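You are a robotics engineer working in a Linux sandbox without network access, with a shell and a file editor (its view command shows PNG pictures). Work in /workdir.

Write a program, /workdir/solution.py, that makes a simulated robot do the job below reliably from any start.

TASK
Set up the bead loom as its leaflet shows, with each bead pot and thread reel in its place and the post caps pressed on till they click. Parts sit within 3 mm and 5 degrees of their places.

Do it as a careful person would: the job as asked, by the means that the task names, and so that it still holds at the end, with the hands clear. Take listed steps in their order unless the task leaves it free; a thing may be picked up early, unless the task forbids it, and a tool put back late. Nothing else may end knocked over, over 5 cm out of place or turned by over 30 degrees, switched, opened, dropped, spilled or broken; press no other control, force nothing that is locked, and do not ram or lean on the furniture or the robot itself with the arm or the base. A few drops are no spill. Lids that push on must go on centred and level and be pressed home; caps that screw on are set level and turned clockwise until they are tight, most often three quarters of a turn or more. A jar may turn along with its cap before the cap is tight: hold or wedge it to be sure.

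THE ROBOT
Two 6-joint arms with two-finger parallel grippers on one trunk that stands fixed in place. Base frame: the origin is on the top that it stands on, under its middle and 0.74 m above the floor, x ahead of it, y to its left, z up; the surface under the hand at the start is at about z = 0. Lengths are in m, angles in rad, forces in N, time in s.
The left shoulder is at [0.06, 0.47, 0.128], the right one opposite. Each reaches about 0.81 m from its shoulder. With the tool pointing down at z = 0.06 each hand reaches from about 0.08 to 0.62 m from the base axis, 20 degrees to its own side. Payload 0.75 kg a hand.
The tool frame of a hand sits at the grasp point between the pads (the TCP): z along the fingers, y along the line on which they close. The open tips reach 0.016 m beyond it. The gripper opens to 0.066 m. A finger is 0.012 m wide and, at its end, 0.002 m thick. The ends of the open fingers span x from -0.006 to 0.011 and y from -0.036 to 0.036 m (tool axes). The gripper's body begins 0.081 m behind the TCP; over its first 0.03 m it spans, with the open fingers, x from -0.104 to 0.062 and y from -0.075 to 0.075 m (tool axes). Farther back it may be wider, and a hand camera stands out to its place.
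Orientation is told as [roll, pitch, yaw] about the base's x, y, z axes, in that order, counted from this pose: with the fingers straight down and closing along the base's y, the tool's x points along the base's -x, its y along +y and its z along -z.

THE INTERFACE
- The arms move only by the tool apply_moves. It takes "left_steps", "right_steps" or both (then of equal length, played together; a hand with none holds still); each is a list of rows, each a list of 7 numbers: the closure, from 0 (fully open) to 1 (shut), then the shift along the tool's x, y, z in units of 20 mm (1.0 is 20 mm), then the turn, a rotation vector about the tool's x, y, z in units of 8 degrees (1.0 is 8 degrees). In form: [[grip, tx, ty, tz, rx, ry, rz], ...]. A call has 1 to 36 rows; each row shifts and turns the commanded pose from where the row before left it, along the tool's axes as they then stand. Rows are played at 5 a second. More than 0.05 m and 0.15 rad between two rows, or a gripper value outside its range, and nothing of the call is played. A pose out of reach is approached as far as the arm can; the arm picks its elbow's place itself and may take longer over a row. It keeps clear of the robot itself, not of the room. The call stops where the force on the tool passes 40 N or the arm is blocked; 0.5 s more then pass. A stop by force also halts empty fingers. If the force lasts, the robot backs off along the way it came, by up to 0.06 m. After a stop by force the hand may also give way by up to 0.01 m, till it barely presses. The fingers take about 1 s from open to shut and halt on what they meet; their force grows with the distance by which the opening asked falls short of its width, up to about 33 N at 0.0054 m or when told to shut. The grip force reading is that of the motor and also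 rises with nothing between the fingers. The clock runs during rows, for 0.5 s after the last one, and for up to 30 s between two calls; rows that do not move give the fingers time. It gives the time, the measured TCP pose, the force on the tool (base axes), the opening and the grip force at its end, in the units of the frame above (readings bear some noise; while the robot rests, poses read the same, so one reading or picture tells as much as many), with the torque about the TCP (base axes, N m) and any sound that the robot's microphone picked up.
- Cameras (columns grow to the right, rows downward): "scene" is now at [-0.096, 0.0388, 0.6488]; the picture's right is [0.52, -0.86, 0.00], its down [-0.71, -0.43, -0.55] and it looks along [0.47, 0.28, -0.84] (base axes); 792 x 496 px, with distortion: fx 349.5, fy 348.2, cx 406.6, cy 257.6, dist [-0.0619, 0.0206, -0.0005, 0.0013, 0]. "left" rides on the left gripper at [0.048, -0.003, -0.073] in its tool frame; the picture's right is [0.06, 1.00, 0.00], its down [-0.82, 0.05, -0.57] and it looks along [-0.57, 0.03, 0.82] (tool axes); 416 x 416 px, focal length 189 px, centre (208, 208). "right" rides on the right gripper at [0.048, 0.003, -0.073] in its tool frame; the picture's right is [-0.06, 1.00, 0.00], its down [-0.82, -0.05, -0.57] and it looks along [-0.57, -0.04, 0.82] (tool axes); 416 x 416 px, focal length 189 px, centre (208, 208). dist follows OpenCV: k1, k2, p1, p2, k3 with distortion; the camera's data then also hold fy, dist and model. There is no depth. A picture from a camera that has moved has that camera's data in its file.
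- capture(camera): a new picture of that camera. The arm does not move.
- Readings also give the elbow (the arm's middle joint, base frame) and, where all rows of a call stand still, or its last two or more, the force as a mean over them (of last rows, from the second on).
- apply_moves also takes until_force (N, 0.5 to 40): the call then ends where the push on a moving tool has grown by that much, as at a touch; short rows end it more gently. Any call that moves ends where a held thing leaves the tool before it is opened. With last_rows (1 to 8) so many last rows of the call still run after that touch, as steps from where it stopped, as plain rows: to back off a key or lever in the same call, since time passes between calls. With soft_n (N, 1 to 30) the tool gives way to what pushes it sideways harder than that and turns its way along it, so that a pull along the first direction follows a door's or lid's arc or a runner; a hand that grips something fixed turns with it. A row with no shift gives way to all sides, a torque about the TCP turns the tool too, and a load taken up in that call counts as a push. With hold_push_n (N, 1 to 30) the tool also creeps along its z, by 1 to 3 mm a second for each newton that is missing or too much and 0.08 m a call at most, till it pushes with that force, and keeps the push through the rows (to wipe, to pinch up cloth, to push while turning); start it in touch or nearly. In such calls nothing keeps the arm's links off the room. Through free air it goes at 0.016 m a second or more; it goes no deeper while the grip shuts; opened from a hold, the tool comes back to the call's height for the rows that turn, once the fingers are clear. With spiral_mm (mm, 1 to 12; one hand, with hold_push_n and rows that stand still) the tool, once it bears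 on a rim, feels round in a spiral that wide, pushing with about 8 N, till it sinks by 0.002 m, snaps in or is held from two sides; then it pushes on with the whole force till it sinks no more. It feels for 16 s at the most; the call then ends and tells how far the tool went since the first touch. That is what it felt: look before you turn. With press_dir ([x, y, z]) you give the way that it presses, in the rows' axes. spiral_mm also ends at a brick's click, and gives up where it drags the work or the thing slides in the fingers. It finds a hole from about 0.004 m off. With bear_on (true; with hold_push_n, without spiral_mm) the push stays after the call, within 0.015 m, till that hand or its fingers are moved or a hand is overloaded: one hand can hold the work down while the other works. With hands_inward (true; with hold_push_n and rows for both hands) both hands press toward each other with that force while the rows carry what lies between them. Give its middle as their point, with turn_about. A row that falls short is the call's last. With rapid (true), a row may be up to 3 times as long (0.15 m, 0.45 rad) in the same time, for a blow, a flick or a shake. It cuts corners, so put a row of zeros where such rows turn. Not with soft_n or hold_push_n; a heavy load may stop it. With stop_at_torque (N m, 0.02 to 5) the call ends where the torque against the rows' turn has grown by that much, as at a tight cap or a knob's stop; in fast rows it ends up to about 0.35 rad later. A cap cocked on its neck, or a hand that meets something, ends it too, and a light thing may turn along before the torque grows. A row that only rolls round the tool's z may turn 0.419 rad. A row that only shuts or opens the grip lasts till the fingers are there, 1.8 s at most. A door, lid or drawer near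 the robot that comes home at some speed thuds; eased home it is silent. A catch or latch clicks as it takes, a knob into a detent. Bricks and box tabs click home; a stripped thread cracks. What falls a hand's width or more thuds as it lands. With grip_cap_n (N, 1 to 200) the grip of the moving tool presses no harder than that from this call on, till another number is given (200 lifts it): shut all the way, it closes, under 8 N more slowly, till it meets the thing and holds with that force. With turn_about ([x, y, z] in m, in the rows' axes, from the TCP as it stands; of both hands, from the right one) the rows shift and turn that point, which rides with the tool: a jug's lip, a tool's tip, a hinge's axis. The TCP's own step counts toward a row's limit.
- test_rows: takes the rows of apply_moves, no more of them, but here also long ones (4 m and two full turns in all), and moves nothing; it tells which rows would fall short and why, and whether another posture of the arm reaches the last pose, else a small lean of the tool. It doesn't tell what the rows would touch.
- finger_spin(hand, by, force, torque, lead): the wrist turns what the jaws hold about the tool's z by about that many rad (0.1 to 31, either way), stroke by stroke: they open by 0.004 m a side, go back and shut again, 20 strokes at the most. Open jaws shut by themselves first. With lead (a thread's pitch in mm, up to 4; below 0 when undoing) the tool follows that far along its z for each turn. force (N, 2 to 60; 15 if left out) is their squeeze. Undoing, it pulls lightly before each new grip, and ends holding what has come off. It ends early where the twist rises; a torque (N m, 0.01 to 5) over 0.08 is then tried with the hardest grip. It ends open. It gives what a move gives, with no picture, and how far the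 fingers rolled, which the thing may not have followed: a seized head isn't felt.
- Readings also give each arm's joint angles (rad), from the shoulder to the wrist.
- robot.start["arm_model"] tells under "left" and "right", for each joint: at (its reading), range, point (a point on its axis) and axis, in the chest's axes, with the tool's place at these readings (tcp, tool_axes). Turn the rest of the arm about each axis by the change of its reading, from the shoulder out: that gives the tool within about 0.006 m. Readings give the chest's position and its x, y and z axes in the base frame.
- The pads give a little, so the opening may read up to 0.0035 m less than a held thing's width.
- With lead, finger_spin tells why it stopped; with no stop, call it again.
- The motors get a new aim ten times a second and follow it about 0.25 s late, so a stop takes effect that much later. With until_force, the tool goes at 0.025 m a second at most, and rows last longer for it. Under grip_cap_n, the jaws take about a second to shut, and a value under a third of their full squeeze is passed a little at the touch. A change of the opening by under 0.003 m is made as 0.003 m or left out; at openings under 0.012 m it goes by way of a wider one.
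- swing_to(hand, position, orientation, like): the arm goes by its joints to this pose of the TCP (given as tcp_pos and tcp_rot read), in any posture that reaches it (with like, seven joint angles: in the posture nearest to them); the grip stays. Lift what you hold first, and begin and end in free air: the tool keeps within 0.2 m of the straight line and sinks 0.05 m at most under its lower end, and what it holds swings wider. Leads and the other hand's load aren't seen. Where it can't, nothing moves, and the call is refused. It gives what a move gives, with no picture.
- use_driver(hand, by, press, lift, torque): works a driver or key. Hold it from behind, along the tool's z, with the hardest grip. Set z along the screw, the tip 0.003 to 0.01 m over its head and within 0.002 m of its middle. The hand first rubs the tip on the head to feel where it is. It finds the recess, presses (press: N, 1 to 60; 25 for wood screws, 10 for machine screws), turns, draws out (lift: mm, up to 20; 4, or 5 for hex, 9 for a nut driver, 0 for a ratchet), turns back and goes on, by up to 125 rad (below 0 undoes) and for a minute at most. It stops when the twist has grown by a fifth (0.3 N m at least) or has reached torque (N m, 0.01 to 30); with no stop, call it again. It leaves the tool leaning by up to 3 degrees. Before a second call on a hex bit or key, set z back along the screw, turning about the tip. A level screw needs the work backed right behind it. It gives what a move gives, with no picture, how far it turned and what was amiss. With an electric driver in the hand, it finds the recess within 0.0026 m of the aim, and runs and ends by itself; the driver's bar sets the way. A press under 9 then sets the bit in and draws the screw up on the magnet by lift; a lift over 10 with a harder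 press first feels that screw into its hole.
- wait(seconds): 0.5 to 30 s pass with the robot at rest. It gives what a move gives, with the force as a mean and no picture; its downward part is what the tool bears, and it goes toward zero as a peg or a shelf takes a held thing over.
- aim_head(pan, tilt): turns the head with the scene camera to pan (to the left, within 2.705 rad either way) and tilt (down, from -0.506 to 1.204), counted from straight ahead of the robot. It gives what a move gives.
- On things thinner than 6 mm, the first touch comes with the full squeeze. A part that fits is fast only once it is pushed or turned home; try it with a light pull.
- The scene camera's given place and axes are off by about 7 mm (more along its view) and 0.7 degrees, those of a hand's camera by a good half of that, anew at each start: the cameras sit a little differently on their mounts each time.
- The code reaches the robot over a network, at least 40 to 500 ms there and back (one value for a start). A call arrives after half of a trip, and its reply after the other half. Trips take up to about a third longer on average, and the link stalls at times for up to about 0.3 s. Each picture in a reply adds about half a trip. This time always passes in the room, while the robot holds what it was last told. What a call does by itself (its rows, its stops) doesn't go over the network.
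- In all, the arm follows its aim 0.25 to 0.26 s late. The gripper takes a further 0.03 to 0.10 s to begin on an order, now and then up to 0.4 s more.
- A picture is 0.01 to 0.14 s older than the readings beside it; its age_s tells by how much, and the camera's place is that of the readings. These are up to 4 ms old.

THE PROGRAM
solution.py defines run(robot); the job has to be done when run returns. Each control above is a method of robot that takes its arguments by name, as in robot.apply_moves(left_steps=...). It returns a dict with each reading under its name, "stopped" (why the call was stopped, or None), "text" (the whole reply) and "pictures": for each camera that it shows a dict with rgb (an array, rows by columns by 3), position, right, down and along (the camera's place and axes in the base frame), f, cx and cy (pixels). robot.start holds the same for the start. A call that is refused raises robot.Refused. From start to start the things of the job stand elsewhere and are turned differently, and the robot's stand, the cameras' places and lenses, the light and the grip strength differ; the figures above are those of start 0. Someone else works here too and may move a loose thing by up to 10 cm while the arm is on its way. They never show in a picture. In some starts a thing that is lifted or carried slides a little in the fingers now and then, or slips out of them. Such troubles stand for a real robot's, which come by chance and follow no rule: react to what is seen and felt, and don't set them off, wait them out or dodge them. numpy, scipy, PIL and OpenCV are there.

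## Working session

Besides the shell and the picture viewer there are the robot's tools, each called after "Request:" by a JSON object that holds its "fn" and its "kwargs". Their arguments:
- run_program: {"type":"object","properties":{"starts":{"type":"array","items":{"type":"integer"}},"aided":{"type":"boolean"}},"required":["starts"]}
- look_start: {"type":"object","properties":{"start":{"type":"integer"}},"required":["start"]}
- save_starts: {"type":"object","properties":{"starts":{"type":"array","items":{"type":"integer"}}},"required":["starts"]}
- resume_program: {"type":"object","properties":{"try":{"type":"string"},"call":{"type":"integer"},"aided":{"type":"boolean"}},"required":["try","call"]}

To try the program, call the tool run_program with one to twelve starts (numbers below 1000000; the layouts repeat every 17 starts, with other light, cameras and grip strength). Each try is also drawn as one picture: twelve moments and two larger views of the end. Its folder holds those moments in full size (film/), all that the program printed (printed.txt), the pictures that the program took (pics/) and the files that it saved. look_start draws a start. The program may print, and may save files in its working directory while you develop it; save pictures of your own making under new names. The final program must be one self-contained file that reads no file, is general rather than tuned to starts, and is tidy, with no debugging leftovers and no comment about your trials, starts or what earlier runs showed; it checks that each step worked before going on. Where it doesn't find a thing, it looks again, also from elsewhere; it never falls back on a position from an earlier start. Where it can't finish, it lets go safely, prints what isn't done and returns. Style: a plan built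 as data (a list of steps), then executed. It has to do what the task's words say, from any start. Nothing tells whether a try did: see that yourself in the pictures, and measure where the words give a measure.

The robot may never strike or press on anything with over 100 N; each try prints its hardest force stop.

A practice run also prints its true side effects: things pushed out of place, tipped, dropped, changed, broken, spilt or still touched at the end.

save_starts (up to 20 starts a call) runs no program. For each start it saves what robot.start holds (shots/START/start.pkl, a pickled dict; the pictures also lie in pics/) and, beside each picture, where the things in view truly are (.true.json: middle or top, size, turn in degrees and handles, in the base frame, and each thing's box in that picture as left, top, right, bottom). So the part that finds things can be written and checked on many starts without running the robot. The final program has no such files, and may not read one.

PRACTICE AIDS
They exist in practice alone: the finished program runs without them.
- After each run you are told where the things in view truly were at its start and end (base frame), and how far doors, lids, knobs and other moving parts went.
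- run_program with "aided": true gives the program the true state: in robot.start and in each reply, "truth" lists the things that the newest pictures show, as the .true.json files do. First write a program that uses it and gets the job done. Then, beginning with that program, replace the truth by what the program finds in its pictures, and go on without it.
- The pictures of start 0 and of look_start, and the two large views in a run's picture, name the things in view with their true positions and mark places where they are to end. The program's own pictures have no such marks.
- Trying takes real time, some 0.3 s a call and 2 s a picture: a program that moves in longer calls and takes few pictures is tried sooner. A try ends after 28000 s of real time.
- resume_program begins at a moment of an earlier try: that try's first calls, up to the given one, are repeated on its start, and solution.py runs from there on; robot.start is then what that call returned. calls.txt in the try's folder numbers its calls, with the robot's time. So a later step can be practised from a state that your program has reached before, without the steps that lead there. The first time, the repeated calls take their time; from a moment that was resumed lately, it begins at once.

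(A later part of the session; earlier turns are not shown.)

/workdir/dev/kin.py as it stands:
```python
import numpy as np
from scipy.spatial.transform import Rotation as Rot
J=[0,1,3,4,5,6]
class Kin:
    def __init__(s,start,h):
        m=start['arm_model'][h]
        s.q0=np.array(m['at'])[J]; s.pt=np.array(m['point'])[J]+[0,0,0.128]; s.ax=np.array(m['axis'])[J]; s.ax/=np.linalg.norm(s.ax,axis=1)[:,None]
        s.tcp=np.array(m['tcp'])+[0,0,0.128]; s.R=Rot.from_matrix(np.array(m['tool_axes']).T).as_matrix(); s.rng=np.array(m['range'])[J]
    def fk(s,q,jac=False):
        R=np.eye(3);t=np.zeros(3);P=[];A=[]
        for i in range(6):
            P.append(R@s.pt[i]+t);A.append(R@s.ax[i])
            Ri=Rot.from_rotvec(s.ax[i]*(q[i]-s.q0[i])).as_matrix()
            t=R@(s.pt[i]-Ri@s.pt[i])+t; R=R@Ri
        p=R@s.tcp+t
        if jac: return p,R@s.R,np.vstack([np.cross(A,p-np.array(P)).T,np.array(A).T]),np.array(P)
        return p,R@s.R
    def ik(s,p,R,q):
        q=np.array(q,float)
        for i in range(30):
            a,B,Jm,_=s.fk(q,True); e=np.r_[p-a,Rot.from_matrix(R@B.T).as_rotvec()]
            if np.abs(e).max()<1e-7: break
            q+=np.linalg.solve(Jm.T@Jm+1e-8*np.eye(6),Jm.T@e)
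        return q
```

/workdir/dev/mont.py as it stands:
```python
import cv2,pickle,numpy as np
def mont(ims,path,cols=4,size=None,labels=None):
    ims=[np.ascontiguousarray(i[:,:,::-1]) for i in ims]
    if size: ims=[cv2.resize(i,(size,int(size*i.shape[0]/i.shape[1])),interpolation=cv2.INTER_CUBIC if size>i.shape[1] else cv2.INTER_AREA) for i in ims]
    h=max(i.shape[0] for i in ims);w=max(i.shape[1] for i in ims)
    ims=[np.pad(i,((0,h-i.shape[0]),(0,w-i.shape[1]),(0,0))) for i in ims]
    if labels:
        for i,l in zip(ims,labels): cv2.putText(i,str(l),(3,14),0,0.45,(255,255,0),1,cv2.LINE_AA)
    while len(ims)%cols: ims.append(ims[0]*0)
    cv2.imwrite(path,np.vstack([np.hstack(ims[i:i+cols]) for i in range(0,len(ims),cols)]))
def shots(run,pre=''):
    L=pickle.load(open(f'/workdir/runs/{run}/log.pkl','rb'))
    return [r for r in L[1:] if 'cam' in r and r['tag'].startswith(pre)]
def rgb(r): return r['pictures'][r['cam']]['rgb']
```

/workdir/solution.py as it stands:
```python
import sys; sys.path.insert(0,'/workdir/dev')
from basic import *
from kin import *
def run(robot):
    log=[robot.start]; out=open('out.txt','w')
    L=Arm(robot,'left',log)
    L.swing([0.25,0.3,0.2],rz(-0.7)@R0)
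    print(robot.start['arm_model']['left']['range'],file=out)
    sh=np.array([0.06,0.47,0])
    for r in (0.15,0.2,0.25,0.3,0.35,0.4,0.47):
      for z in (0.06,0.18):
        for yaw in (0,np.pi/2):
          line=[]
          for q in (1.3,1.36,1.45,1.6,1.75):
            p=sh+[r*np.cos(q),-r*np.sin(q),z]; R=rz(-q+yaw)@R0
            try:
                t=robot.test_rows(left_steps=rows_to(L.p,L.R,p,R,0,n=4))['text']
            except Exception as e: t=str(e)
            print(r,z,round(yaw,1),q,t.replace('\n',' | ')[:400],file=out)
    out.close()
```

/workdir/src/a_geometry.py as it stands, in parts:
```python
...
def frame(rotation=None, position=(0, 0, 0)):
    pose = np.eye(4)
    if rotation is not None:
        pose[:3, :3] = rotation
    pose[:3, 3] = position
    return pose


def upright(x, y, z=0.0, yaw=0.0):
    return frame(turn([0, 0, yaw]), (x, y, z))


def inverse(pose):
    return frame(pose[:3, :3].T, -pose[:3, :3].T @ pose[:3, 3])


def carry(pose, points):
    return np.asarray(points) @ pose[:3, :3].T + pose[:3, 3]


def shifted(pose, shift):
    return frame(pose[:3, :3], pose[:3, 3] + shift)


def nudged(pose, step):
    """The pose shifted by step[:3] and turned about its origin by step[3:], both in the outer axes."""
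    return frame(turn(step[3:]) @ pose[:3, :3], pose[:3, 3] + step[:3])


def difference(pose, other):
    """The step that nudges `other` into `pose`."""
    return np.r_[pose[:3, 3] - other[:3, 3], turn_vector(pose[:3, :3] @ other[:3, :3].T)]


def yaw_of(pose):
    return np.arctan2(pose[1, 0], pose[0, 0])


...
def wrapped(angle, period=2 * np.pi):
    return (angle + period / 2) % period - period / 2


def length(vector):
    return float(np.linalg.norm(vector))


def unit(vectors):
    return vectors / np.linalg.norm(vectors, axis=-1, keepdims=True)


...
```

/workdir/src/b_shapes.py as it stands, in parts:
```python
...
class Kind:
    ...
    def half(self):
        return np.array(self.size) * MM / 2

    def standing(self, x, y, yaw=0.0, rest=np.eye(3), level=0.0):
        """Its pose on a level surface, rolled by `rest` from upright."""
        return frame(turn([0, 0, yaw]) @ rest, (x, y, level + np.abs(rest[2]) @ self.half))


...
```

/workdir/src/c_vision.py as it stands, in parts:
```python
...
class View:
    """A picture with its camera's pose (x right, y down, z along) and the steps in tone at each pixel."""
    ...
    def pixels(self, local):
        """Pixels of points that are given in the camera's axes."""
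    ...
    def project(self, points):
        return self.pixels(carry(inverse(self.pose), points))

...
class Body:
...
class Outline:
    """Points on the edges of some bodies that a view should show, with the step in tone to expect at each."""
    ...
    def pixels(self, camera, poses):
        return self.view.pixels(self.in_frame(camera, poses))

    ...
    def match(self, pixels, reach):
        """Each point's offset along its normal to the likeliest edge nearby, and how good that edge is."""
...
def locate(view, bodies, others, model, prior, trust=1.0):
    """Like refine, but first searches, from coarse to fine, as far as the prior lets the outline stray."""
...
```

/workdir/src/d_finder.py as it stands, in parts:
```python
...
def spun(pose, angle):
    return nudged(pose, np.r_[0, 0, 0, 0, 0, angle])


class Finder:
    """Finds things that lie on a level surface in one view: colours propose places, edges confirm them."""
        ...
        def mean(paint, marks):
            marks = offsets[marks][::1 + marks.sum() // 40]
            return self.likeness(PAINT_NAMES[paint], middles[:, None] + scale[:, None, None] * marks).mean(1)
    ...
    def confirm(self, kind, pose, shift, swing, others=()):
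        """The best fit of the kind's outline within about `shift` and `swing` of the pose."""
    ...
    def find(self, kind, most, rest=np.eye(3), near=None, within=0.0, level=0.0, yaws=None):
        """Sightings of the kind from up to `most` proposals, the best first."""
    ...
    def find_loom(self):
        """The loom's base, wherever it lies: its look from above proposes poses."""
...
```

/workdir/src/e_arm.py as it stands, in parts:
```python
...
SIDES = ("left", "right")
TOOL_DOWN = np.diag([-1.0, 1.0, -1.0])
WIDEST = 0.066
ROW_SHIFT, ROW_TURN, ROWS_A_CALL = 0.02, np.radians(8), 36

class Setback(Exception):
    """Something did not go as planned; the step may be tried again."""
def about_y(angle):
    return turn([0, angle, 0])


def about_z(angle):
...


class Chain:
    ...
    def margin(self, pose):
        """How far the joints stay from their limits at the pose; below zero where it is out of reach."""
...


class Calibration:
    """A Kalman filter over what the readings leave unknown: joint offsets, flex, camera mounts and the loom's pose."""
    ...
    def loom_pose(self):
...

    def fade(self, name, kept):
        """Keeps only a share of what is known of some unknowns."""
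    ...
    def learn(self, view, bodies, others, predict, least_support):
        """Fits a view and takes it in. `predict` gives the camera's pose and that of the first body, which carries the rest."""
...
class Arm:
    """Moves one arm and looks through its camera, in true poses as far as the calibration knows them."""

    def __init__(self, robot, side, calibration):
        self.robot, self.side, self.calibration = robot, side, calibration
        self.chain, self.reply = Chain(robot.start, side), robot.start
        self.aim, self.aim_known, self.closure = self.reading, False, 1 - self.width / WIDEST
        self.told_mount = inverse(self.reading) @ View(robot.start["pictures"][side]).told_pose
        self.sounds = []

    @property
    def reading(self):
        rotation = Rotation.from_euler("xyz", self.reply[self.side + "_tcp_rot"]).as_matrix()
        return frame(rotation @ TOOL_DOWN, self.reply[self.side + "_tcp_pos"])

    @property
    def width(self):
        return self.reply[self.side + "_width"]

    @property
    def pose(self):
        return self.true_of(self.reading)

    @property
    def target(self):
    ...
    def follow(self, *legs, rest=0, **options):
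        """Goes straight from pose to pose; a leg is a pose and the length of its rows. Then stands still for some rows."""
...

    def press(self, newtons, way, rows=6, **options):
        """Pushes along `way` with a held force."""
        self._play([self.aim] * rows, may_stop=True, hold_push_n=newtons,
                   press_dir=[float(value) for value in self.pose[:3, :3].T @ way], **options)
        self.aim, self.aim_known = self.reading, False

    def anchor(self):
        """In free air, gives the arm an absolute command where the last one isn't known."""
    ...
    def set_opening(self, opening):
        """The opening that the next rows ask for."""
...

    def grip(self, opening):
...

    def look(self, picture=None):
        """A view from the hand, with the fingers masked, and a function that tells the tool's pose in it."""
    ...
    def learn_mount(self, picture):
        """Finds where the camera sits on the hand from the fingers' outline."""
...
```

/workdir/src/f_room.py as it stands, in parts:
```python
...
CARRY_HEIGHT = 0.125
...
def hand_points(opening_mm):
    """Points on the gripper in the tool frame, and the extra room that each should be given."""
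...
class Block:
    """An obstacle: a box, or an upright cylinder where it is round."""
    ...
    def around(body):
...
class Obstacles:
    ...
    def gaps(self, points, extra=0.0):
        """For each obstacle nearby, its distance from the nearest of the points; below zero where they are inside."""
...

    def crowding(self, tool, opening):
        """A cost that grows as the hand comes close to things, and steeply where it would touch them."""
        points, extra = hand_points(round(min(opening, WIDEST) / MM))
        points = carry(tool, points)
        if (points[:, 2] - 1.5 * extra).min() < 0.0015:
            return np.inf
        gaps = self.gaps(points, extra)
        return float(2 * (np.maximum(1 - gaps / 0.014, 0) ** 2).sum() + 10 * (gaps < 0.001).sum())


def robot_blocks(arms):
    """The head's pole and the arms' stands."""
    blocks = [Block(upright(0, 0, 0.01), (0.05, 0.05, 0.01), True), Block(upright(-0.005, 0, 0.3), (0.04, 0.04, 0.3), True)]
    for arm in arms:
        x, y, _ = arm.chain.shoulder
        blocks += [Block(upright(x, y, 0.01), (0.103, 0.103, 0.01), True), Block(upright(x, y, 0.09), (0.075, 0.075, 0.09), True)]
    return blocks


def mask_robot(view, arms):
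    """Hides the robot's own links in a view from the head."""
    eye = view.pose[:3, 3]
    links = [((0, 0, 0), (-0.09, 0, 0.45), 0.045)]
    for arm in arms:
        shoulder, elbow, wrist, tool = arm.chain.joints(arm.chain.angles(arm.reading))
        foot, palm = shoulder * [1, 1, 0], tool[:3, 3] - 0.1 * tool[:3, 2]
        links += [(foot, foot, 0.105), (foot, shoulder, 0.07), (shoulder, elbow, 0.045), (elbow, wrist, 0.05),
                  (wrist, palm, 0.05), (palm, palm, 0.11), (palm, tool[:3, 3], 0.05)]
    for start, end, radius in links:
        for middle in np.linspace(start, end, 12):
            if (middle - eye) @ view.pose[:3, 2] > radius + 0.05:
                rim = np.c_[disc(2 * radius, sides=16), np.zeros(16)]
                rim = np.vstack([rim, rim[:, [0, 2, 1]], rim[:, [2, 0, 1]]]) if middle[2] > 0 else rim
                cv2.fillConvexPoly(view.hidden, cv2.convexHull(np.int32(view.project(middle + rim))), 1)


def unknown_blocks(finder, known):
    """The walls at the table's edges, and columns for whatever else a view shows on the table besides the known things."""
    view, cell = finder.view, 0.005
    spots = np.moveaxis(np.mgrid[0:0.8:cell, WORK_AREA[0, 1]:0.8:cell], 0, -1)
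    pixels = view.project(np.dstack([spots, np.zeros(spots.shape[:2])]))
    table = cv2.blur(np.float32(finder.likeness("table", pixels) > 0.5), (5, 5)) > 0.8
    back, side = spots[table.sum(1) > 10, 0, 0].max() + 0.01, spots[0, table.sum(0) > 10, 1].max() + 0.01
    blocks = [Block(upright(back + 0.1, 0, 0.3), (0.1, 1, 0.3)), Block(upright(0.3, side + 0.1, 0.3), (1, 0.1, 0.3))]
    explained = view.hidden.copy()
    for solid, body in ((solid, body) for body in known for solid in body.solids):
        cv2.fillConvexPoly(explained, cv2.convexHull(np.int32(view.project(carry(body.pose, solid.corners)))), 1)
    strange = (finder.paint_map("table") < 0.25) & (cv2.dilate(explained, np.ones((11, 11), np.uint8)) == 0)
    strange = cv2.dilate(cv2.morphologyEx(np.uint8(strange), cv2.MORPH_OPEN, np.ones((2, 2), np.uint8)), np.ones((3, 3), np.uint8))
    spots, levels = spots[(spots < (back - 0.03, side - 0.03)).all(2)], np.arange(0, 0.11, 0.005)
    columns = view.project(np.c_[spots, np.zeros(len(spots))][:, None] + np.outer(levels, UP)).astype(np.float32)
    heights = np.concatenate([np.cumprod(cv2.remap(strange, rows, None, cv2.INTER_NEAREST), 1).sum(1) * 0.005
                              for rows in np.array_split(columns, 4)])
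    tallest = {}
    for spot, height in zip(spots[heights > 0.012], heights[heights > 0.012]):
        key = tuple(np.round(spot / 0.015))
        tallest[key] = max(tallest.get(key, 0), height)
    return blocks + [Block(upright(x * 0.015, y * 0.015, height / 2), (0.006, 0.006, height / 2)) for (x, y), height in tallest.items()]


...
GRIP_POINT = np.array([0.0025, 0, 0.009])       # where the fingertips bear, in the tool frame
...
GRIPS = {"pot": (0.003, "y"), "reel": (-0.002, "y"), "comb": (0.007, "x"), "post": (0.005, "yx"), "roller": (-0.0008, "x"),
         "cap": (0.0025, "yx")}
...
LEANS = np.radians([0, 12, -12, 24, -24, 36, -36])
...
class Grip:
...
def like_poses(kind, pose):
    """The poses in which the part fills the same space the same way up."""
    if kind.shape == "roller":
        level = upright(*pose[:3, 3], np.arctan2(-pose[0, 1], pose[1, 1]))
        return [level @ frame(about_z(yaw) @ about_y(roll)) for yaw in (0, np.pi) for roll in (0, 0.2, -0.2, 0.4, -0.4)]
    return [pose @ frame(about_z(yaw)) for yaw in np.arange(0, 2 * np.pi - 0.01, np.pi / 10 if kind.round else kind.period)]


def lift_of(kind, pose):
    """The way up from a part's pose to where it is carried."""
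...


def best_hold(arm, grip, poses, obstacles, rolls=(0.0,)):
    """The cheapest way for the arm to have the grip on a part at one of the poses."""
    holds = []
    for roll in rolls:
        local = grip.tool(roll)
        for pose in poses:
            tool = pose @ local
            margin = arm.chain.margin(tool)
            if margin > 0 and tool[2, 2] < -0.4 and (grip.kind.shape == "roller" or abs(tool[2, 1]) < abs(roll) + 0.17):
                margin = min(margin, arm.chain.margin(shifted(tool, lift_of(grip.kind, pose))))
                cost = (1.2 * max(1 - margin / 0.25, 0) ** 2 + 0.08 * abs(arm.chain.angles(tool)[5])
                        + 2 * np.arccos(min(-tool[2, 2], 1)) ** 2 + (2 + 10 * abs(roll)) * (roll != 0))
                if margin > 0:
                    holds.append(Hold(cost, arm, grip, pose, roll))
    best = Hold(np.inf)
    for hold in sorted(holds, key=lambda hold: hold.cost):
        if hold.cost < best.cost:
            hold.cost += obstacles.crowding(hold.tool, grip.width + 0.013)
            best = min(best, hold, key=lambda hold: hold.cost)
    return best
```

```bash
cd /workdir
python3 - <<'E'
import re
p='/workdir/src/f_room.py'; s=open(p).read()
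s=s.replace('''def robot_blocks(arms):
    """The head's pole and the arms' stands."""
    blocks = [Block(upright(0, 0, 0.01), (0.05, 0.05, 0.01), True), Block(upright(-0.005, 0, 0.3), (0.04, 0.04, 0.3), True)]
''','''def fixed_blocks(arms):
    """The far sides of the work area, the head's pole and the arms' stands."""
    back, side = WORK_AREA[1]
    blocks = [Block(upright(back + 0.1, 0, 0.3), (0.1, 1, 0.3)), Block(upright(0.3, side + 0.1, 0.3), (1, 0.1, 0.3)),
              Block(upright(0, 0, 0.01), (0.05, 0.05, 0.01), True), Block(frame(about_y(-0.2)), (0.027, 0.027, 0.5), True)]
''')
s=s.replace("links = [((0, 0, 0), (-0.09, 0, 0.45), 0.045)]","links = [((0, 0, 0), (0, 0, 0), 0.052), ((0, 0, 0), (-0.09, 0, 0.45), 0.028)]")
a=s.index('def unknown_blocks'); b=s.index('    explained = view.hidden.copy()')
s=s[:a]+'''def unknown_blocks(finder, known):
    """Columns for whatever a view shows on the table besides the known things."""
    view, (low, high) = finder.view, WORK_AREA
'''+s[b:]
s=s.replace("spots, levels = spots[(spots < (back - 0.03, side - 0.03)).all(2)], np.arange(0, 0.11, 0.005)","spots, levels = np.mgrid[0:high[0] - 0.05:0.005, low[1]:high[1] - 0.04:0.005].reshape(2, -1).T, np.arange(0, 0.11, 0.005)")
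s=s.replace("return blocks + [Block(upright(x * 0.015","return [Block(upright(x * 0.015")
s=s.replace("for roll in (0, 0.2, -0.2, 0.4, -0.4)]","for roll in np.linspace(-0.6, 0.6, 7)]")
s=s.replace('''def best_hold(''','''def backed(tool, height=CARRY_HEIGHT + 0.016):
    """The tool's pose drawn back along the fingers till it is at the height."""
    return shifted(tool, tool[:3, 2] * max(height - tool[2, 3], 0) / tool[2, 2])


def best_hold(''')
s=s.replace("margin = min(margin, arm.chain.margin(shifted(tool, lift_of(grip.kind, pose))))","margin = min(margin, arm.chain.margin(shifted(tool, lift_of(grip.kind, pose))), arm.chain.margin(backed(tool)))")
s=s.replace('''    def crowding(self''','''    def widest_opening(self, tool, width):
        """How far the fingers can open round a part and stay as clear of other things as of the part."""
        def room(opening):
            points, extra = hand_points(round(opening / MM))
            return min(self.gaps(carry(tool, points[extra == 0])).min(), (opening - width) / 2)
        return max(np.arange(WIDEST, width + 0.007, -0.003), key=room)

    def crowding(self''')
open(p,'w').write(s)
E
cat > src/g_bench.py <<'E'


# ---------------------------------------------------------------- the table as a whole

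HEAD_VIEWS = [(0.25, 1.1), (-0.3, 1.15), (0.7, 1.1)]       # pan and tilt


@dataclass(eq=False)
class Step:
    """Puts a part in its place: its middle, in mm from the middle of the board's top. It goes in by `depth` mm."""
    part: str
    place: tuple
    depth: float
    clicks: bool = False

    @property
    def kind(self):
        return KINDS[self.part]

    def __str__(self):
        return f"{self.part} at {self.place[0]}, {self.place[1]} mm"


def overlap(body, other, gap=0.0):
    """Whether two things' footprints come closer than the gap."""
    outlines = [cv2.convexHull(np.float32(np.vstack([carry(thing.pose, solid.corners) for solid in thing.solids])[:, :2] / MM))[:, 0]
                for thing in (body, other)]
    if length(body.at[:2] - other.at[:2]) > length(body.kind.half) + length(other.kind.half) + gap:
        return False
    sides = np.vstack([np.roll(outline, 1, 0) - outline for outline in outlines])
    mine, theirs = (outline @ unit(sides[:, ::-1] * [1, -1]).T for outline in outlines)
    return np.maximum(mine.min(0) - theirs.max(0), theirs.min(0) - mine.max(0)).max() * MM < gap


class Bench:
    """What is known of the loom, the parts on it, the loose parts and the other things on the table."""

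    def __init__(self, robot, plan):
        self.robot, self.plan, self.calibration = robot, plan, Calibration()
        self.arms = [Arm(robot, side, self.calibration) for side in SIDES]
        self.done, self.loose, self.leaflets, self.clutter = [], [], [], []
        self.head, self.loom_found = None, False

    def goal(self, step):
        return self.calibration.loom_pose() @ frame(None, (step.place + BOARD_TOP * UP) * MM)

    def assembly(self):
        return [Body(LOOM, self.calibration.loom_pose())] + [Body(step.kind, self.goal(step)) for step in self.done]

    def things(self, without=None):
        loom = self.assembly() if self.loom_found else []
        return loom + self.leaflets + [part for part in self.loose if part is not without]

    def obstacles(self, without=None):
        return Obstacles(fixed_blocks(self.arms) + self.clutter + [block for thing in self.things(without) for block in Block.around(thing)])

    def learn_loom(self, view, camera, others=()):
        """Fits the loom and the parts on it to a view; `camera` tells the view's pose under the calibration."""
        calibration = self.calibration
        return calibration.learn(view, self.assembly(), [*self.loose, *others], lambda: (camera(), calibration.loom_pose()), 0.4)

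    def head_view(self, aim):
        if aim != self.head:
            self.robot.aim_head(pan=aim[0], tilt=aim[1])
            self.head = aim
        view = View(self.robot.capture(camera="scene")["pictures"]["scene"])

        def camera():
            return view.told_pose @ nudged(np.eye(4), self.calibration["scene"])
        view.pose = camera()
        mask_robot(view, self.arms)
        if not (self.loom_found and self.learn_loom(view, camera)):
            loom = Finder(view).find_loom()
            if loom.support > 0.4:
                self.calibration.fade("loom", 0)
                self.calibration["loom"][:] = *loom.at[:2], yaw_of(loom.pose)
                self.loom_found = self.learn_loom(view, camera)
        view.pose = camera()
        return view

    def survey(self, aim):
        """Finds the loom, the leaflets and the loose parts afresh in a view from the head."""
        view = self.head_view(aim)
        if not self.loom_found:
            raise Setback("the loom is not in sight")
        finder = Finder(view, self.assembly())
        if not self.leaflets:
            for leaflet in finder.find(LEAFLET, 5, yaws=[-0.15, 0, 0.15]):
                if leaflet.support > 0.2 and not any(overlap(leaflet, thing) for thing in self.things()):
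                    self.leaflets.append(leaflet)
        wanted = [step.kind for step in self.plan if step not in self.done]
        sightings = [sighting for kind in dict.fromkeys(wanted) for sighting in finder.find(kind, 2 * wanted.count(kind) + 3)]
        self.loose = []
        for sighting in sorted(sightings, key=lambda sighting: -sighting.merit):
            if sighting.merit > 0.35 and sighting.kind in wanted and not any(overlap(sighting, thing, -0.004) for thing in self.things()):
                wanted.remove(sighting.kind)
                self.loose.append(sighting)
        self.clutter = unknown_blocks(finder, self.things())
        log_survey(self, view, wanted)  #D

    def spot(self, arm, part, shift):
        """Looks from the hand for a loose part that should be within about `shift` of where it was last seen."""
        view, _ = arm.look()
        kind, finder = part.kind, Finder(view, [thing for thing in self.things(part) if thing.kind is not LEAFLET])
        turns = (0, np.pi / 2) if kind.shape in ("post", "cap") and shift > 0.005 else (0,)
        swing = 0 if kind.round else min(1.5 * shift / length(kind.half), 0.8)
        best = max((finder.confirm(kind, spun(part.pose, angle), shift, swing) for angle in turns), key=lambda sighting: sighting.merit)
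        if best.merit < 0.55:
            others = [sighting for sighting in finder.find(kind, 4, near=part.at, within=0.13)
                      if not any(overlap(sighting, thing, -0.004) for thing in self.things(part))]
            best = max([best, *others], key=lambda sighting: sighting.merit)
        log_view("spot", view, [best], finder.known, "merit %.2f support %.2f moved %s" % (best.merit, best.support, mm(difference(best.pose, part.pose))))  #D
        if best.merit < 0.35:
            self.loose.remove(part)
            raise Setback(f"the {kind.name} is not where it was")
        moved, part.pose = length(best.at - part.at) + length(kind.half) * abs(wrapped(yaw_of(best.pose) - yaw_of(part.pose), np.pi)) * (not kind.round), best.pose
        return moved
E
cat > src/h_moves.py <<'E'


# ---------------------------------------------------------------- choosing moves

@dataclass
class Move:
    """A part taken up and put down with one grip."""
    part: Body
    pick: Hold
    put: Hold
    final: bool         # whether it ends in the part's place

    @property
    def cost(self):
        return self.pick.cost + self.put.cost


PICK_ROLLS = (0.0, 0.25, -0.25)
RELAY_COST = 2.5


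def grips_of(kind):
    return [Grip(kind, axis, lean) for axis in GRIPS[kind.shape][1] for lean in LEANS]


def free_spots(bench, part):
    """Spots on the table where the part could stand, the roomiest first."""
    obstacles, reach = bench.obstacles(part), np.sort(part.kind.half[:2])[0]
    spots = np.mgrid[0.14:0.46:0.025, -0.2:0.5:0.025].reshape(2, -1).T
    room = np.array([obstacles.gaps(np.array([[x, y, 0.005], [x, y, 0.03]])).min() for x, y in spots])
    return [spots[number] for number in np.argsort(-room) if room[number] > reach + 0.016]


def best_relay(bench, part, picks, puts, limit):
    """The cheapest way to stand the part on the table where another grip or the other hand can take it on."""
    kind, obstacles, best = part.kind, bench.obstacles(part), (limit, None)
    picks, puts = ([hold for hold in sorted(holds, key=lambda hold: hold.cost)[:4] if hold.cost < limit] for holds in (picks, puts))
    if not picks or not puts:
        return best
    least, things = RELAY_COST + picks[0].cost + puts[0].cost, bench.things(part)
    for x, y in free_spots(bench, part):
        for yaw in [0] if kind.round else np.arange(0, np.pi - 0.01, np.pi / 6):
            if best[0] < least + 1.0:
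                return best
            pose = kind.standing(x, y, yaw)
            poses = like_poses(kind, pose)
            onward = min(put.cost + best_hold(put.arm, put.grip, poses, obstacles).cost for put in puts)
            if RELAY_COST + onward + picks[0].cost < best[0] and not any(overlap(Body(kind, pose), thing, 0.016) for thing in things):
                move = min((Move(part, pick, best_hold(pick.arm, pick.grip, poses, obstacles), False) for pick in picks), key=lambda move: move.cost)
                best = min(best, (RELAY_COST + onward + move.cost, move), key=lambda option: option[0])
    return best


def best_move(bench, step, failures):
    """The move that brings one of the loose parts to the step's place, or nearer to it, with the least risk."""
    options = []
    for part in (part for part in bench.loose if part.kind is step.kind):
        obstacles, ways = bench.obstacles(part), list(itertools.product(bench.arms, grips_of(step.kind)))
        picks = [best_hold(arm, grip, like_poses(step.kind, part.pose), obstacles, PICK_ROLLS) for arm, grip in ways]
        puts = [best_hold(arm, grip, like_poses(step.kind, bench.goal(step)), obstacles) for arm, grip in ways]
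        for hold in (hold for hold in picks + puts if hold.arm):
            hold.cost += sum(3.0 for arm, tool in failures if arm is hold.arm and length(difference(hold.tool, tool) * [10, 10, 10, 1, 1, 1]) < 0.35)
        options.append((min((Move(part, pick, put, True) for pick, put in zip(picks, puts)), key=lambda move: move.cost), picks, puts))
    if not options:
        raise Setback(f"no {step.part} is in sight")
    best = min(((move.cost, move) for move, _, _ in options), key=lambda option: option[0])
    for move, picks, puts in options:
        best = min(best, best_relay(bench, move.part, picks, puts, best[0]), key=lambda option: option[0])
    if not np.isfinite(best[0]):
        raise Setback(f"no way was found to bring a {step.part} to its place")
    return best[1]


def path_through(chain, stations):
    """Tool poses a row apart that lead by the joints from station to station, and never lower than the straight way."""
    poses = []
    for start, end in zip(stations, stations[1:]):
        first, last = chain.angles(start), chain.angles(end)
        count = int(np.ceil(max(length(end[:3, 3] - start[:3, 3]) / 0.035, length(last - first) / 0.125, 1)))
        for share in np.arange(1, count + 1) / count:
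            pose = chain.pose(first + share * (last - first))
            poses.append(shifted(pose, max(start[2, 3] + share * (end[2, 3] - start[2, 3]) - pose[2, 3], 0) * UP))
    return poses


def clear_path(arm, goal, obstacles, load=None):
    """A path to the goal that keeps the hand and its load (a body in the tool frame) clear of things."""
    chain, start = arm.chain, arm.target
    points = hand_points(round(arm.width / MM))[0]
    if load:
        points = np.vstack([points, *(carry(load.pose, solid.corners) for solid in load.solids)])

    def clearance(poses):
        return min(obstacles.gaps(carry(pose, points)).min() for pose in poses)

    def drawn_in(pose, share):
        angles = chain.angles(pose)
        return chain.pose(angles + share * (np.r_[angles[0], -0.2, 1.7, 0, 1.6, angles[5]] - angles))
    enough, best = min(0.025, 0.9 * clearance([start, goal])), (-np.inf, None)
    for share in (0, 0.3, 0.6, 1):
        path = path_through(chain, [start, drawn_in(start, share), drawn_in(goal, share), goal] if share else [start, goal])
        best = max(best, (clearance(path), path), key=lambda option: option[0])
        if best[0] >= enough:
            break
    return best[1]
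E
cat > src/i_job.py <<'E'


# ---------------------------------------------------------------- the job

CORNERS = [(a * 145, b * 46) for a in BOTH for b in BOTH]
PLAN = [
    Step("red pot", (-56, -26, 14), 6),
    Step("white pot", (0, -26, 14), 6),
    Step("blue pot", (56, -26, 14), 6),
    Step("black reel", (-35, 36, 19), 26.7),
    Step("yellow reel", (35, 36, 19), 26.7),
    *[Step("comb", (side * 102, 0, 30), 11.7) for side in BOTH],
    *[Step("post", (x, y, 32), 12.2) for x, y in CORNERS],
    *[Step("roller", (side * 145, 0, 40.7), 26.7) for side in BOTH],
    *[Step("cap", (x, y, 62), 10, clicks=True) for x, y in CORNERS],
]
TRIES = 5


class Job:
    def __init__(self, robot, plan):
        self.bench = Bench(robot, plan)
        self.active, self.held, self.failures = None, None, []

    # ------------------------------------------------------------ getting about

    def travel(self, arm, goal):
        if self.active not in (None, arm):
            self.park(self.active)
        self.active = arm
        arm.anchor()
        arm.follow(*((pose, 0.045) for pose in clear_path(arm, goal, self.bench.obstacles(), self.held)))

    def park(self, arm):
        self.active = arm
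        self.travel(arm, frame(TOOL_DOWN, (0.27, arm.chain.shoulder[1], 0.27)))
        self.active = None

    def calibrate(self, arm):
        """Looks at the loom from postures that differ as much as the arm's reach allows."""
        bench, chain, obstacles = self.bench, arm.chain, self.bench.obstacles()
        poses = []
        for x, yaw, lean, height in itertools.product((-0.11, 0, 0.11), np.arange(-3, 3.1, 0.5), (-0.3, 0, 0.3), (0.15, 0.2)):
            rotation, spot = about_z(yaw) @ about_y(lean) @ TOOL_DOWN, carry(bench.calibration.loom_pose(), (x, 0, 0))
            sight = rotation @ unit(np.array([-0.35, 0, 1]))
            pose = frame(rotation, spot + sight * (height - spot[2]) / sight[2])
            if chain.margin(pose) > 0.12 and abs(chain.angles(pose)[5]) < 1.8 and obstacles.crowding(pose, WIDEST) == 0:
                poses.append(pose)
        angles, taken, good = np.array([chain.angles(pose) for pose in poses]) * [2, 2, 2, 1, 1, 0.5], [], 0
        while good < 3 and len(taken) < min(6, len(poses)):
            apart = np.linalg.norm(angles[:, None] - (angles[taken] if taken else angles.mean(0)), axis=2).min(1)
            taken.append(apart.argmax() if taken else apart.argmin())
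            self.travel(arm, poses[taken[-1]])
            good += self.look_at_loom(arm)
        if not good:
            raise Setback(f"the {arm.side} hand does not see the loom")

    def prepare(self):
        bench = self.bench
        for arm in bench.arms:
            arm.learn_mount(bench.robot.start["pictures"][arm.side])
            self.park(arm)
        bench.survey(HEAD_VIEWS[0])
        for arm in bench.arms:
            self.calibrate(arm)
        self.park(self.active)
        bench.survey(HEAD_VIEWS[0])

    # ------------------------------------------------------------ looking from the hand

    def look_at_loom(self, arm):
        """Brings the loom's pose, and that of a held part, up to date."""
        view, tool = arm.look()
        load = [Body(self.held.kind, tool() @ self.held.pose)] if self.held else []
        seen = self.bench.learn_loom(view, lambda: tool() @ arm.mount, load)
        view.pose = tool() @ arm.mount
        if self.held:
            self.fit_held(view, tool())
        log_view("loom", view, ([Body(self.held.kind, tool() @ self.held.pose)] if self.held else []) + self.bench.assembly(), [], "seen %s" % seen)  #D
        return seen

    def fit_held(self, view, tool):
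        held, camera, pivot = self.held, view.pose, frame(None, GRIP_POINT)

        def in_hand(values):
            return pivot @ nudged(np.eye(4), values) @ inverse(pivot) @ held.pose
        firm, slid = (locate(view, [Body(held.kind, tool)], self.bench.things(), lambda values: (camera, [tool @ in_hand(values)]), prior, 0.15)
                      for prior in ([0.001, 0.0004, 0.001, 0.006, 0.008, 0.006], [0.004, 0.0005, 0.005, 0.012, 0.12, 0.012]))
        fit = slid if slid.support[0] > firm.support[0] + 0.08 else firm
        log("held firm %.2f %s slid %.2f %s seen %d" % (firm.support[0], mm(firm.values), slid.support[0], mm(slid.values), fit.seen[0]))  #D
        if fit.support[0] > 0.3:
            held.pose = in_hand(fit.values)

    # ------------------------------------------------------------ handling a part

    def check_grip(self, arm, grip):
        if not -0.0045 < arm.width - grip.width < 0.003:
            if arm.width < grip.width / 2:
                self.held = None
            raise Setback(f"the {grip.kind.name} is not in the fingers as it should be")

    def pick(self, move):
        """Takes the part up. Gives False where it lies so differently that the move has to be planned anew."""
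        bench, part, hold, arm = self.bench, move.part, move.pick, move.pick.arm
        arm.set_opening(WIDEST)
        self.travel(arm, backed(hold.tool))
        for shift, pace in ((0.014, 0.015), (0.004, None)):
            bench.spot(arm, part, shift)
            planned, obstacles = hold, bench.obstacles(part)
            poses = [pose for pose in like_poses(part.kind, part.pose) if length(difference(pose, planned.part)[3:]) < 0.35]
            hold = best_hold(arm, planned.grip, poses, obstacles, (planned.roll,))
            if hold.cost > planned.cost + 2 or length(hold.part[:3, 3] - planned.part[:3, 3]) > 0.025:
                arm.follow((backed(arm.target), 0.03))
                return False
            if pace:
                near = backed(hold.tool, part.at[2] + part.kind.half[2] + 0.035)
                arm.follow((backed(hold.tool, near[2, 3] + 0.025), 0.025))
                arm.set_opening(obstacles.widest_opening(hold.tool, hold.grip.width))
                arm.follow((near, 0.008))
        arm.creep(hold.tool, 2)
        before = arm.pose
        arm.grip(0)
        log("gripped width %.1f shift %s off %s" % (arm.width / MM, mm(difference(arm.pose, before)), mm(difference(arm.pose, hold.tool))))  #D
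        self.check_grip(arm, hold.grip)
        offset = carry(inverse(arm.pose), hold.part[:3, 3]) - inverse(hold.grip.tool(hold.roll))[:3, 3]
        self.held = Body(part.kind, shifted(inverse(hold.grip.tool()), offset * [1, 0, 1]))
        bench.loose.remove(part)
        arm.follow((shifted(hold.tool, lift_of(part.kind, hold.part)), 0.02))
        self.check_grip(arm, hold.grip)
        return True

    def let_go(self, arm, grip):
        arm.grip(self.bench.obstacles().widest_opening(arm.pose, grip.width))
        self.held, pose = None, arm.pose
        arm.follow((backed(pose, pose[2, 3] + 0.05), 0.015), (backed(pose), 0.03))
        log("let go, off %s" % mm(difference(arm.pose, backed(pose))))  #D

    def stand_on_table(self, hold):
        arm, kind = hold.arm, hold.grip.kind
        self.travel(arm, shifted(hold.tool, lift_of(kind, hold.part)))
        self.check_grip(arm, hold.grip)
        view, tool = arm.look()
        self.fit_held(view, tool())
        tool = hold.part @ inverse(self.held.pose)
        arm.follow((shifted(tool, 0.03 * UP), 0.015))
        arm.creep(shifted(tool, -0.002 * UP), 2)
        self.let_go(arm, hold.grip)
        self.bench.loose.append(Body(kind, hold.part))

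    def insert(self, hold, step):
        bench, arm, depth = self.bench, hold.arm, step.depth * MM
        like = inverse(bench.goal(step)) @ hold.part

        def tool(height):
            return shifted(bench.goal(step) @ like @ inverse(self.held.pose), height * UP)

        def error():
            return difference(arm.pose @ self.held.pose, bench.goal(step) @ like)
        self.travel(arm, tool(lift_of(step.kind, hold.part)[2]))
        self.check_grip(arm, hold.grip)
        self.look_at_loom(arm)
        for _ in range(3):
            arm.follow((tool(depth + 0.04), 0.015))
            arm.creep(tool(depth + 0.009), 2)
            self.check_grip(arm, hold.grip)
            if not self.look_at_loom(arm):
                raise Setback("the loom is not where it was")
            log("over", mm(error()))  #D
            arm.creep(tool(depth + 0.002), 2, keep_bias=True)
            log("at entry", mm(error()))  #D
            arm.follow((nudged(tool(depth - 0.006), arm.bias), 0.002))
            log("entered", mm(error()), arm.force)  #D
            if error()[2] > depth - 0.003:
                arm.press(10, -UP, spiral_mm=4)
                log("spiral", mm(error()), arm.force, arm.reply["text"])  #D
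            if error()[2] < depth - 0.003:
                break
            arm.follow((tool(depth + 0.04), 0.01))
        else:
            raise Setback(f"the {step.part} does not go in")
        if step.clicks:
            arm.press(25, -UP, rows=10)
            log("pressed", mm(error()), arm.force, arm.reply["text"])  #D
        elif arm.aim_known:
            arm.follow((nudged(tool(-0.003), arm.bias), 0.003))
        else:
            arm.press(6, -UP, rows=8)
        log("home", mm(error()), arm.force, arm.sounds)  #D
        if error()[2] > 0.003 and not step.clicks:
            raise Setback(f"the {step.part} does not go home")
        self.let_go(arm, hold.grip)
        bench.done.append(step)
        self.look_at_loom(arm)

    # ------------------------------------------------------------ steps

    def carry_out(self, step):
        for _ in range(6):
            move = best_move(self.bench, step, self.failures)
            log_move(step, move)  #D
            if not self.pick(move):
                continue
            if move.final:
                return self.insert(move.put, step)
            self.stand_on_table(move.put)
        raise Setback(f"the {step.part} did not get to its place")


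def run(robot):
    robot = Logged(robot)  #D
    job = Job(robot, PLAN)
    watch(job)  #D
    job.prepare()
    for step in PLAN:
        job.carry_out(step)
    job.park(job.active)
E
python3 - <<'E'
p='/workdir/src/e_arm.py'; s=open(p).read()
s=s.replace('''        self.sounds = []
''','''        self.bias, self.sounds = np.zeros(6), []
''')
s=s.replace('''    @property
    def pose(self):
        return self.true_of''','''    @property
    def force(self):
        return self.reply[self.side + "_contact_force"]

    @property
    def pose(self):
        return self.true_of''')
s=s.replace('''    def press(self''','''    def creep(self, goal, stages, keep_bias=False):
        """Goes down to the goal slowly and in stages; after each, it aims off by as much as the joints have lagged."""
        self.bias = self.bias * keep_bias
        start = nudged(self.target, -self.bias)
        for stage in range(stages):
            way = nudged(goal, difference(start, goal) * [0, 0, 1, 0, 0, 0] * (1 - (stage + 1) / stages)) if keep_bias else nudged(goal, difference(start, goal) * (1 - (stage + 1) / stages))
            self.follow((nudged(way, self.bias), 0.0035))
            log("  creep", mm(difference(self.pose, way)), "bias", mm(self.bias))  #D
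            self.bias = self.bias + 0.8 * np.clip(difference(way, self.pose), -BIAS_STEP, BIAS_STEP)

    def press(self''')
s=s.replace('''ROW_SHIFT, ROW_TURN''','''BIAS_STEP = np.array([0.003, 0.003, 0.002, 0.01, 0.01, 0.01])
ROW_SHIFT, ROW_TURN''',1)
open(p,'w').write(s)
E
cat > dev/hooks.py <<'E'
# development logging; exec'd at the top of the dev build
import os, pickle, time as _time
_LOG={'file':None,'n':0,'robot':None,'job':None,'calls':[], 'truth':None}
def mm(v):
    v=np.asarray(v,float); return '['+' '.join('%.1f'%(x*1000) for x in v[:3])+(' | '+' '.join('%.1f'%np.degrees(x) for x in v[3:]) if len(v)>3 else '')+']'
def log(*a):
    if _LOG['robot'] is None: return
    if _LOG['file'] is None: _LOG['file']=open('log.txt','w')
    r=_LOG['robot']; print('%4d c%d'%(r.clock,r.count),*a,file=_LOG['file'],flush=True)
class Logged:
    def __init__(s,robot):
        s._r=robot; s.start=robot.start; s.Refused=robot.Refused; s.clock=0; s.count=0; _LOG['robot']=s; s.dump=open('calls.pkl','wb')
        pickle.dump({k:v for k,v in robot.start.items() if k!='pictures'},s.dump)
    def __getattr__(s,name):
        def call(**k):
            s.count+=1
            r=getattr(s._r,name)(**k); s.clock=r.get('clock',s.clock)
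            if name=='capture': _LOG['truth']=r.get('truth')
            job=_LOG['job']
            pickle.dump((name,k,{a:b for a,b in r.items() if a not in('pictures',)},[a.aim.copy() for a in job.bench.arms] if job else None),s.dump); s.dump.flush()
            if r.get('stopped') or any('sound' in a or 'reach' in a for a in r): log('!!',name,r.get('stopped'),{a:b for a,b in r.items() if 'sound' in a or 'reach' in a})
            return r
        return call
def watch(job): _LOG['job']=job
def _overlay(view,bodies,others,zoom):
    im=view.rgb.copy(); edge=cv2.morphologyEx(view.hidden,cv2.MORPH_GRADIENT,np.ones((2,2),np.uint8))>0; im[edge]=(0,0,255)
    im=cv2.resize(im,None,fx=zoom,fy=zoom,interpolation=cv2.INTER_CUBIC)
    o=Outline(view,bodies,others,3.0)
    if len(o.points):
        px=o.pixels(view.pose,[b.pose for b in bodies]); off,q=o.match(px,2)
        for p,f,k in zip(px,off,q):
            cv2.circle(im,tuple(np.rint(((p+0.5)*zoom-0.5)*4).astype(int).tolist()),3,(0,255,0) if k>0.3 and abs(f)<1 else (255,0,255),-1,cv2.LINE_AA,2)
    return im
def _truth_error(b):
    T=[t for t in _LOG['truth'] or [] if b.kind.shape in t['name'] and ('cap' in t['name'])==(b.kind.shape=='cap')]
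    if not T: return ''
    t=min(T,key=lambda t:length(np.array(t['centre'])[:2]-b.at[:2])); d=b.at-np.array(t['centre'])
    if b.kind is LOOM: d[2]=0
    return '%s err %s %.1f'%(b.kind.name,mm(d),0 if b.kind.round else np.degrees(wrapped(yaw_of(b.pose)-np.radians(t['yaw']),np.pi)))
def _save(tag,view,bodies,others,im):
    os.makedirs('v',exist_ok=True); _LOG['n']+=1; name='%03d_%s'%(_LOG['n'],tag)
    cv2.imwrite('v/%s.jpg'%name,im[:,:,::-1],[cv2.IMWRITE_JPEG_QUALITY,85])
    job=_LOG['job']
    pickle.dump(dict(png=cv2.imencode('.png',view.rgb)[1],hidden=cv2.imencode('.png',view.hidden)[1],pose=view.pose,told=view.told_pose,focal=view.focal,centre=view.centre,dist=view.dist,
        bodies=[(b.kind.name,b.pose) for b in bodies],others=[(b.kind.name,b.pose) for b in others],truth=_LOG['truth'],state=job.bench.calibration.state.copy(),
        tool=job.active.pose if job.active else None,width=job.active.width if job.active else None),open('v/%s.pkl'%name,'wb'))
    return name
def log_view(tag,view,bodies,others,text):
    if _LOG['robot'] is None: return
    name=_save(tag,view,bodies,others,_overlay(view,bodies,others,1.5))
    log(name,text,'; '.join(_truth_error(b) for b in bodies[:1]+[b for b in bodies[1:2] if b.kind is LOOM]))
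def log_survey(bench,view,wanted):
    if _LOG['robot'] is None: return
    im=_overlay(view,bench.things(),[],1.5)
    for k in bench.clutter: cv2.line(im,*[tuple(np.int32(1.5*view.project(k.pose[:3,3]+a*k.half[2]*UP)).tolist()) for a in BOTH],(255,255,0))
    log(_save('survey',view,bench.things(),[],im),'missing',[k.name for k in wanted],'leaflets',len(bench.leaflets),'merits',' '.join('%s:%.2f'%(p.kind.shape,getattr(p,'merit',0)) for p in bench.loose[-4:]),'cpu %.0f'%_time.process_time())
    if _LOG['truth']: log('   ','; '.join(_truth_error(b) for b in bench.things()[:1]+bench.loose[:3]))
def log_move(step,m):
    log('==',step,'final' if m.final else 'RELAY to %s'%mm(m.put.part[:3,3]),m.pick.arm.side,'from',mm(m.part.at),'axis',m.pick.grip.axis,'lean %.0f roll %.2f cost %.1f %.1f'%(np.degrees(m.pick.grip.lean),m.pick.roll,m.pick.cost,m.put.cost),'cpu %.0f'%_time.process_time())
E
cat > dev/build.py <<'E'
import glob,sys
src=''.join(open(f).read() for f in sorted(glob.glob('/workdir/src/[a-z]_*.py')))
if 'final' in sys.argv:
    src=''.join(l for l in src.splitlines(True) if not l.rstrip().endswith('#D'))
else:
    src+='\n\n'+open('/workdir/dev/hooks.py').read()
    for extra in sys.argv[1:]: src+='\n\n'+open(extra).read()
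open('/workdir/solution.py','w').write(src); compile(src,'solution.py','exec'); print(len(src.splitlines()),'lines')
E
cat >> dev/load.py <<'E'
exec(open('/workdir/dev/hooks.py').read())
E
python3 dev/build.py; python3 -c "
import json,glob;print(open('/workdir/shots/2/pics/000_scene.true.json').read()[:700])"
```

```text
1642 lines
{"time_s": 0.0, "things": [{"name": "loom base", "centre": [0.264, 0.112, 0.024], "size": [0.335, 0.135, 0.047], "yaw": -83.0, "tilt": 0, "foot_top_z": [0.0, 0.047], "box": [271, 258, 444, 333]}, {"name": "slotted post", "centre": [0.276, 0.323, 0.032], "size": [0.026, 0.022, 0.064], "yaw": -76.0, "tilt": 0, "foot_top_z": [0.0, 0.064], "box": [242, 267, 267, 294]}, {"name": "slotted post", "centre": [0.13, 0.213, 0.032], "size": [0.026, 0.022, 0.064], "yaw": -144.0, "tilt": 0, "foot_top_z": [0.0, 0.064], "box": [279, 337, 306, 366]}, {"name": "slotted post", "centre": [0.439, 0.26, 0.032], "size": [0.026, 0.022, 0.064], "yaw": -41.0, "tilt": 0, "foot_top_z": [0.0, 0.064], "box": [290, 206, 3
```

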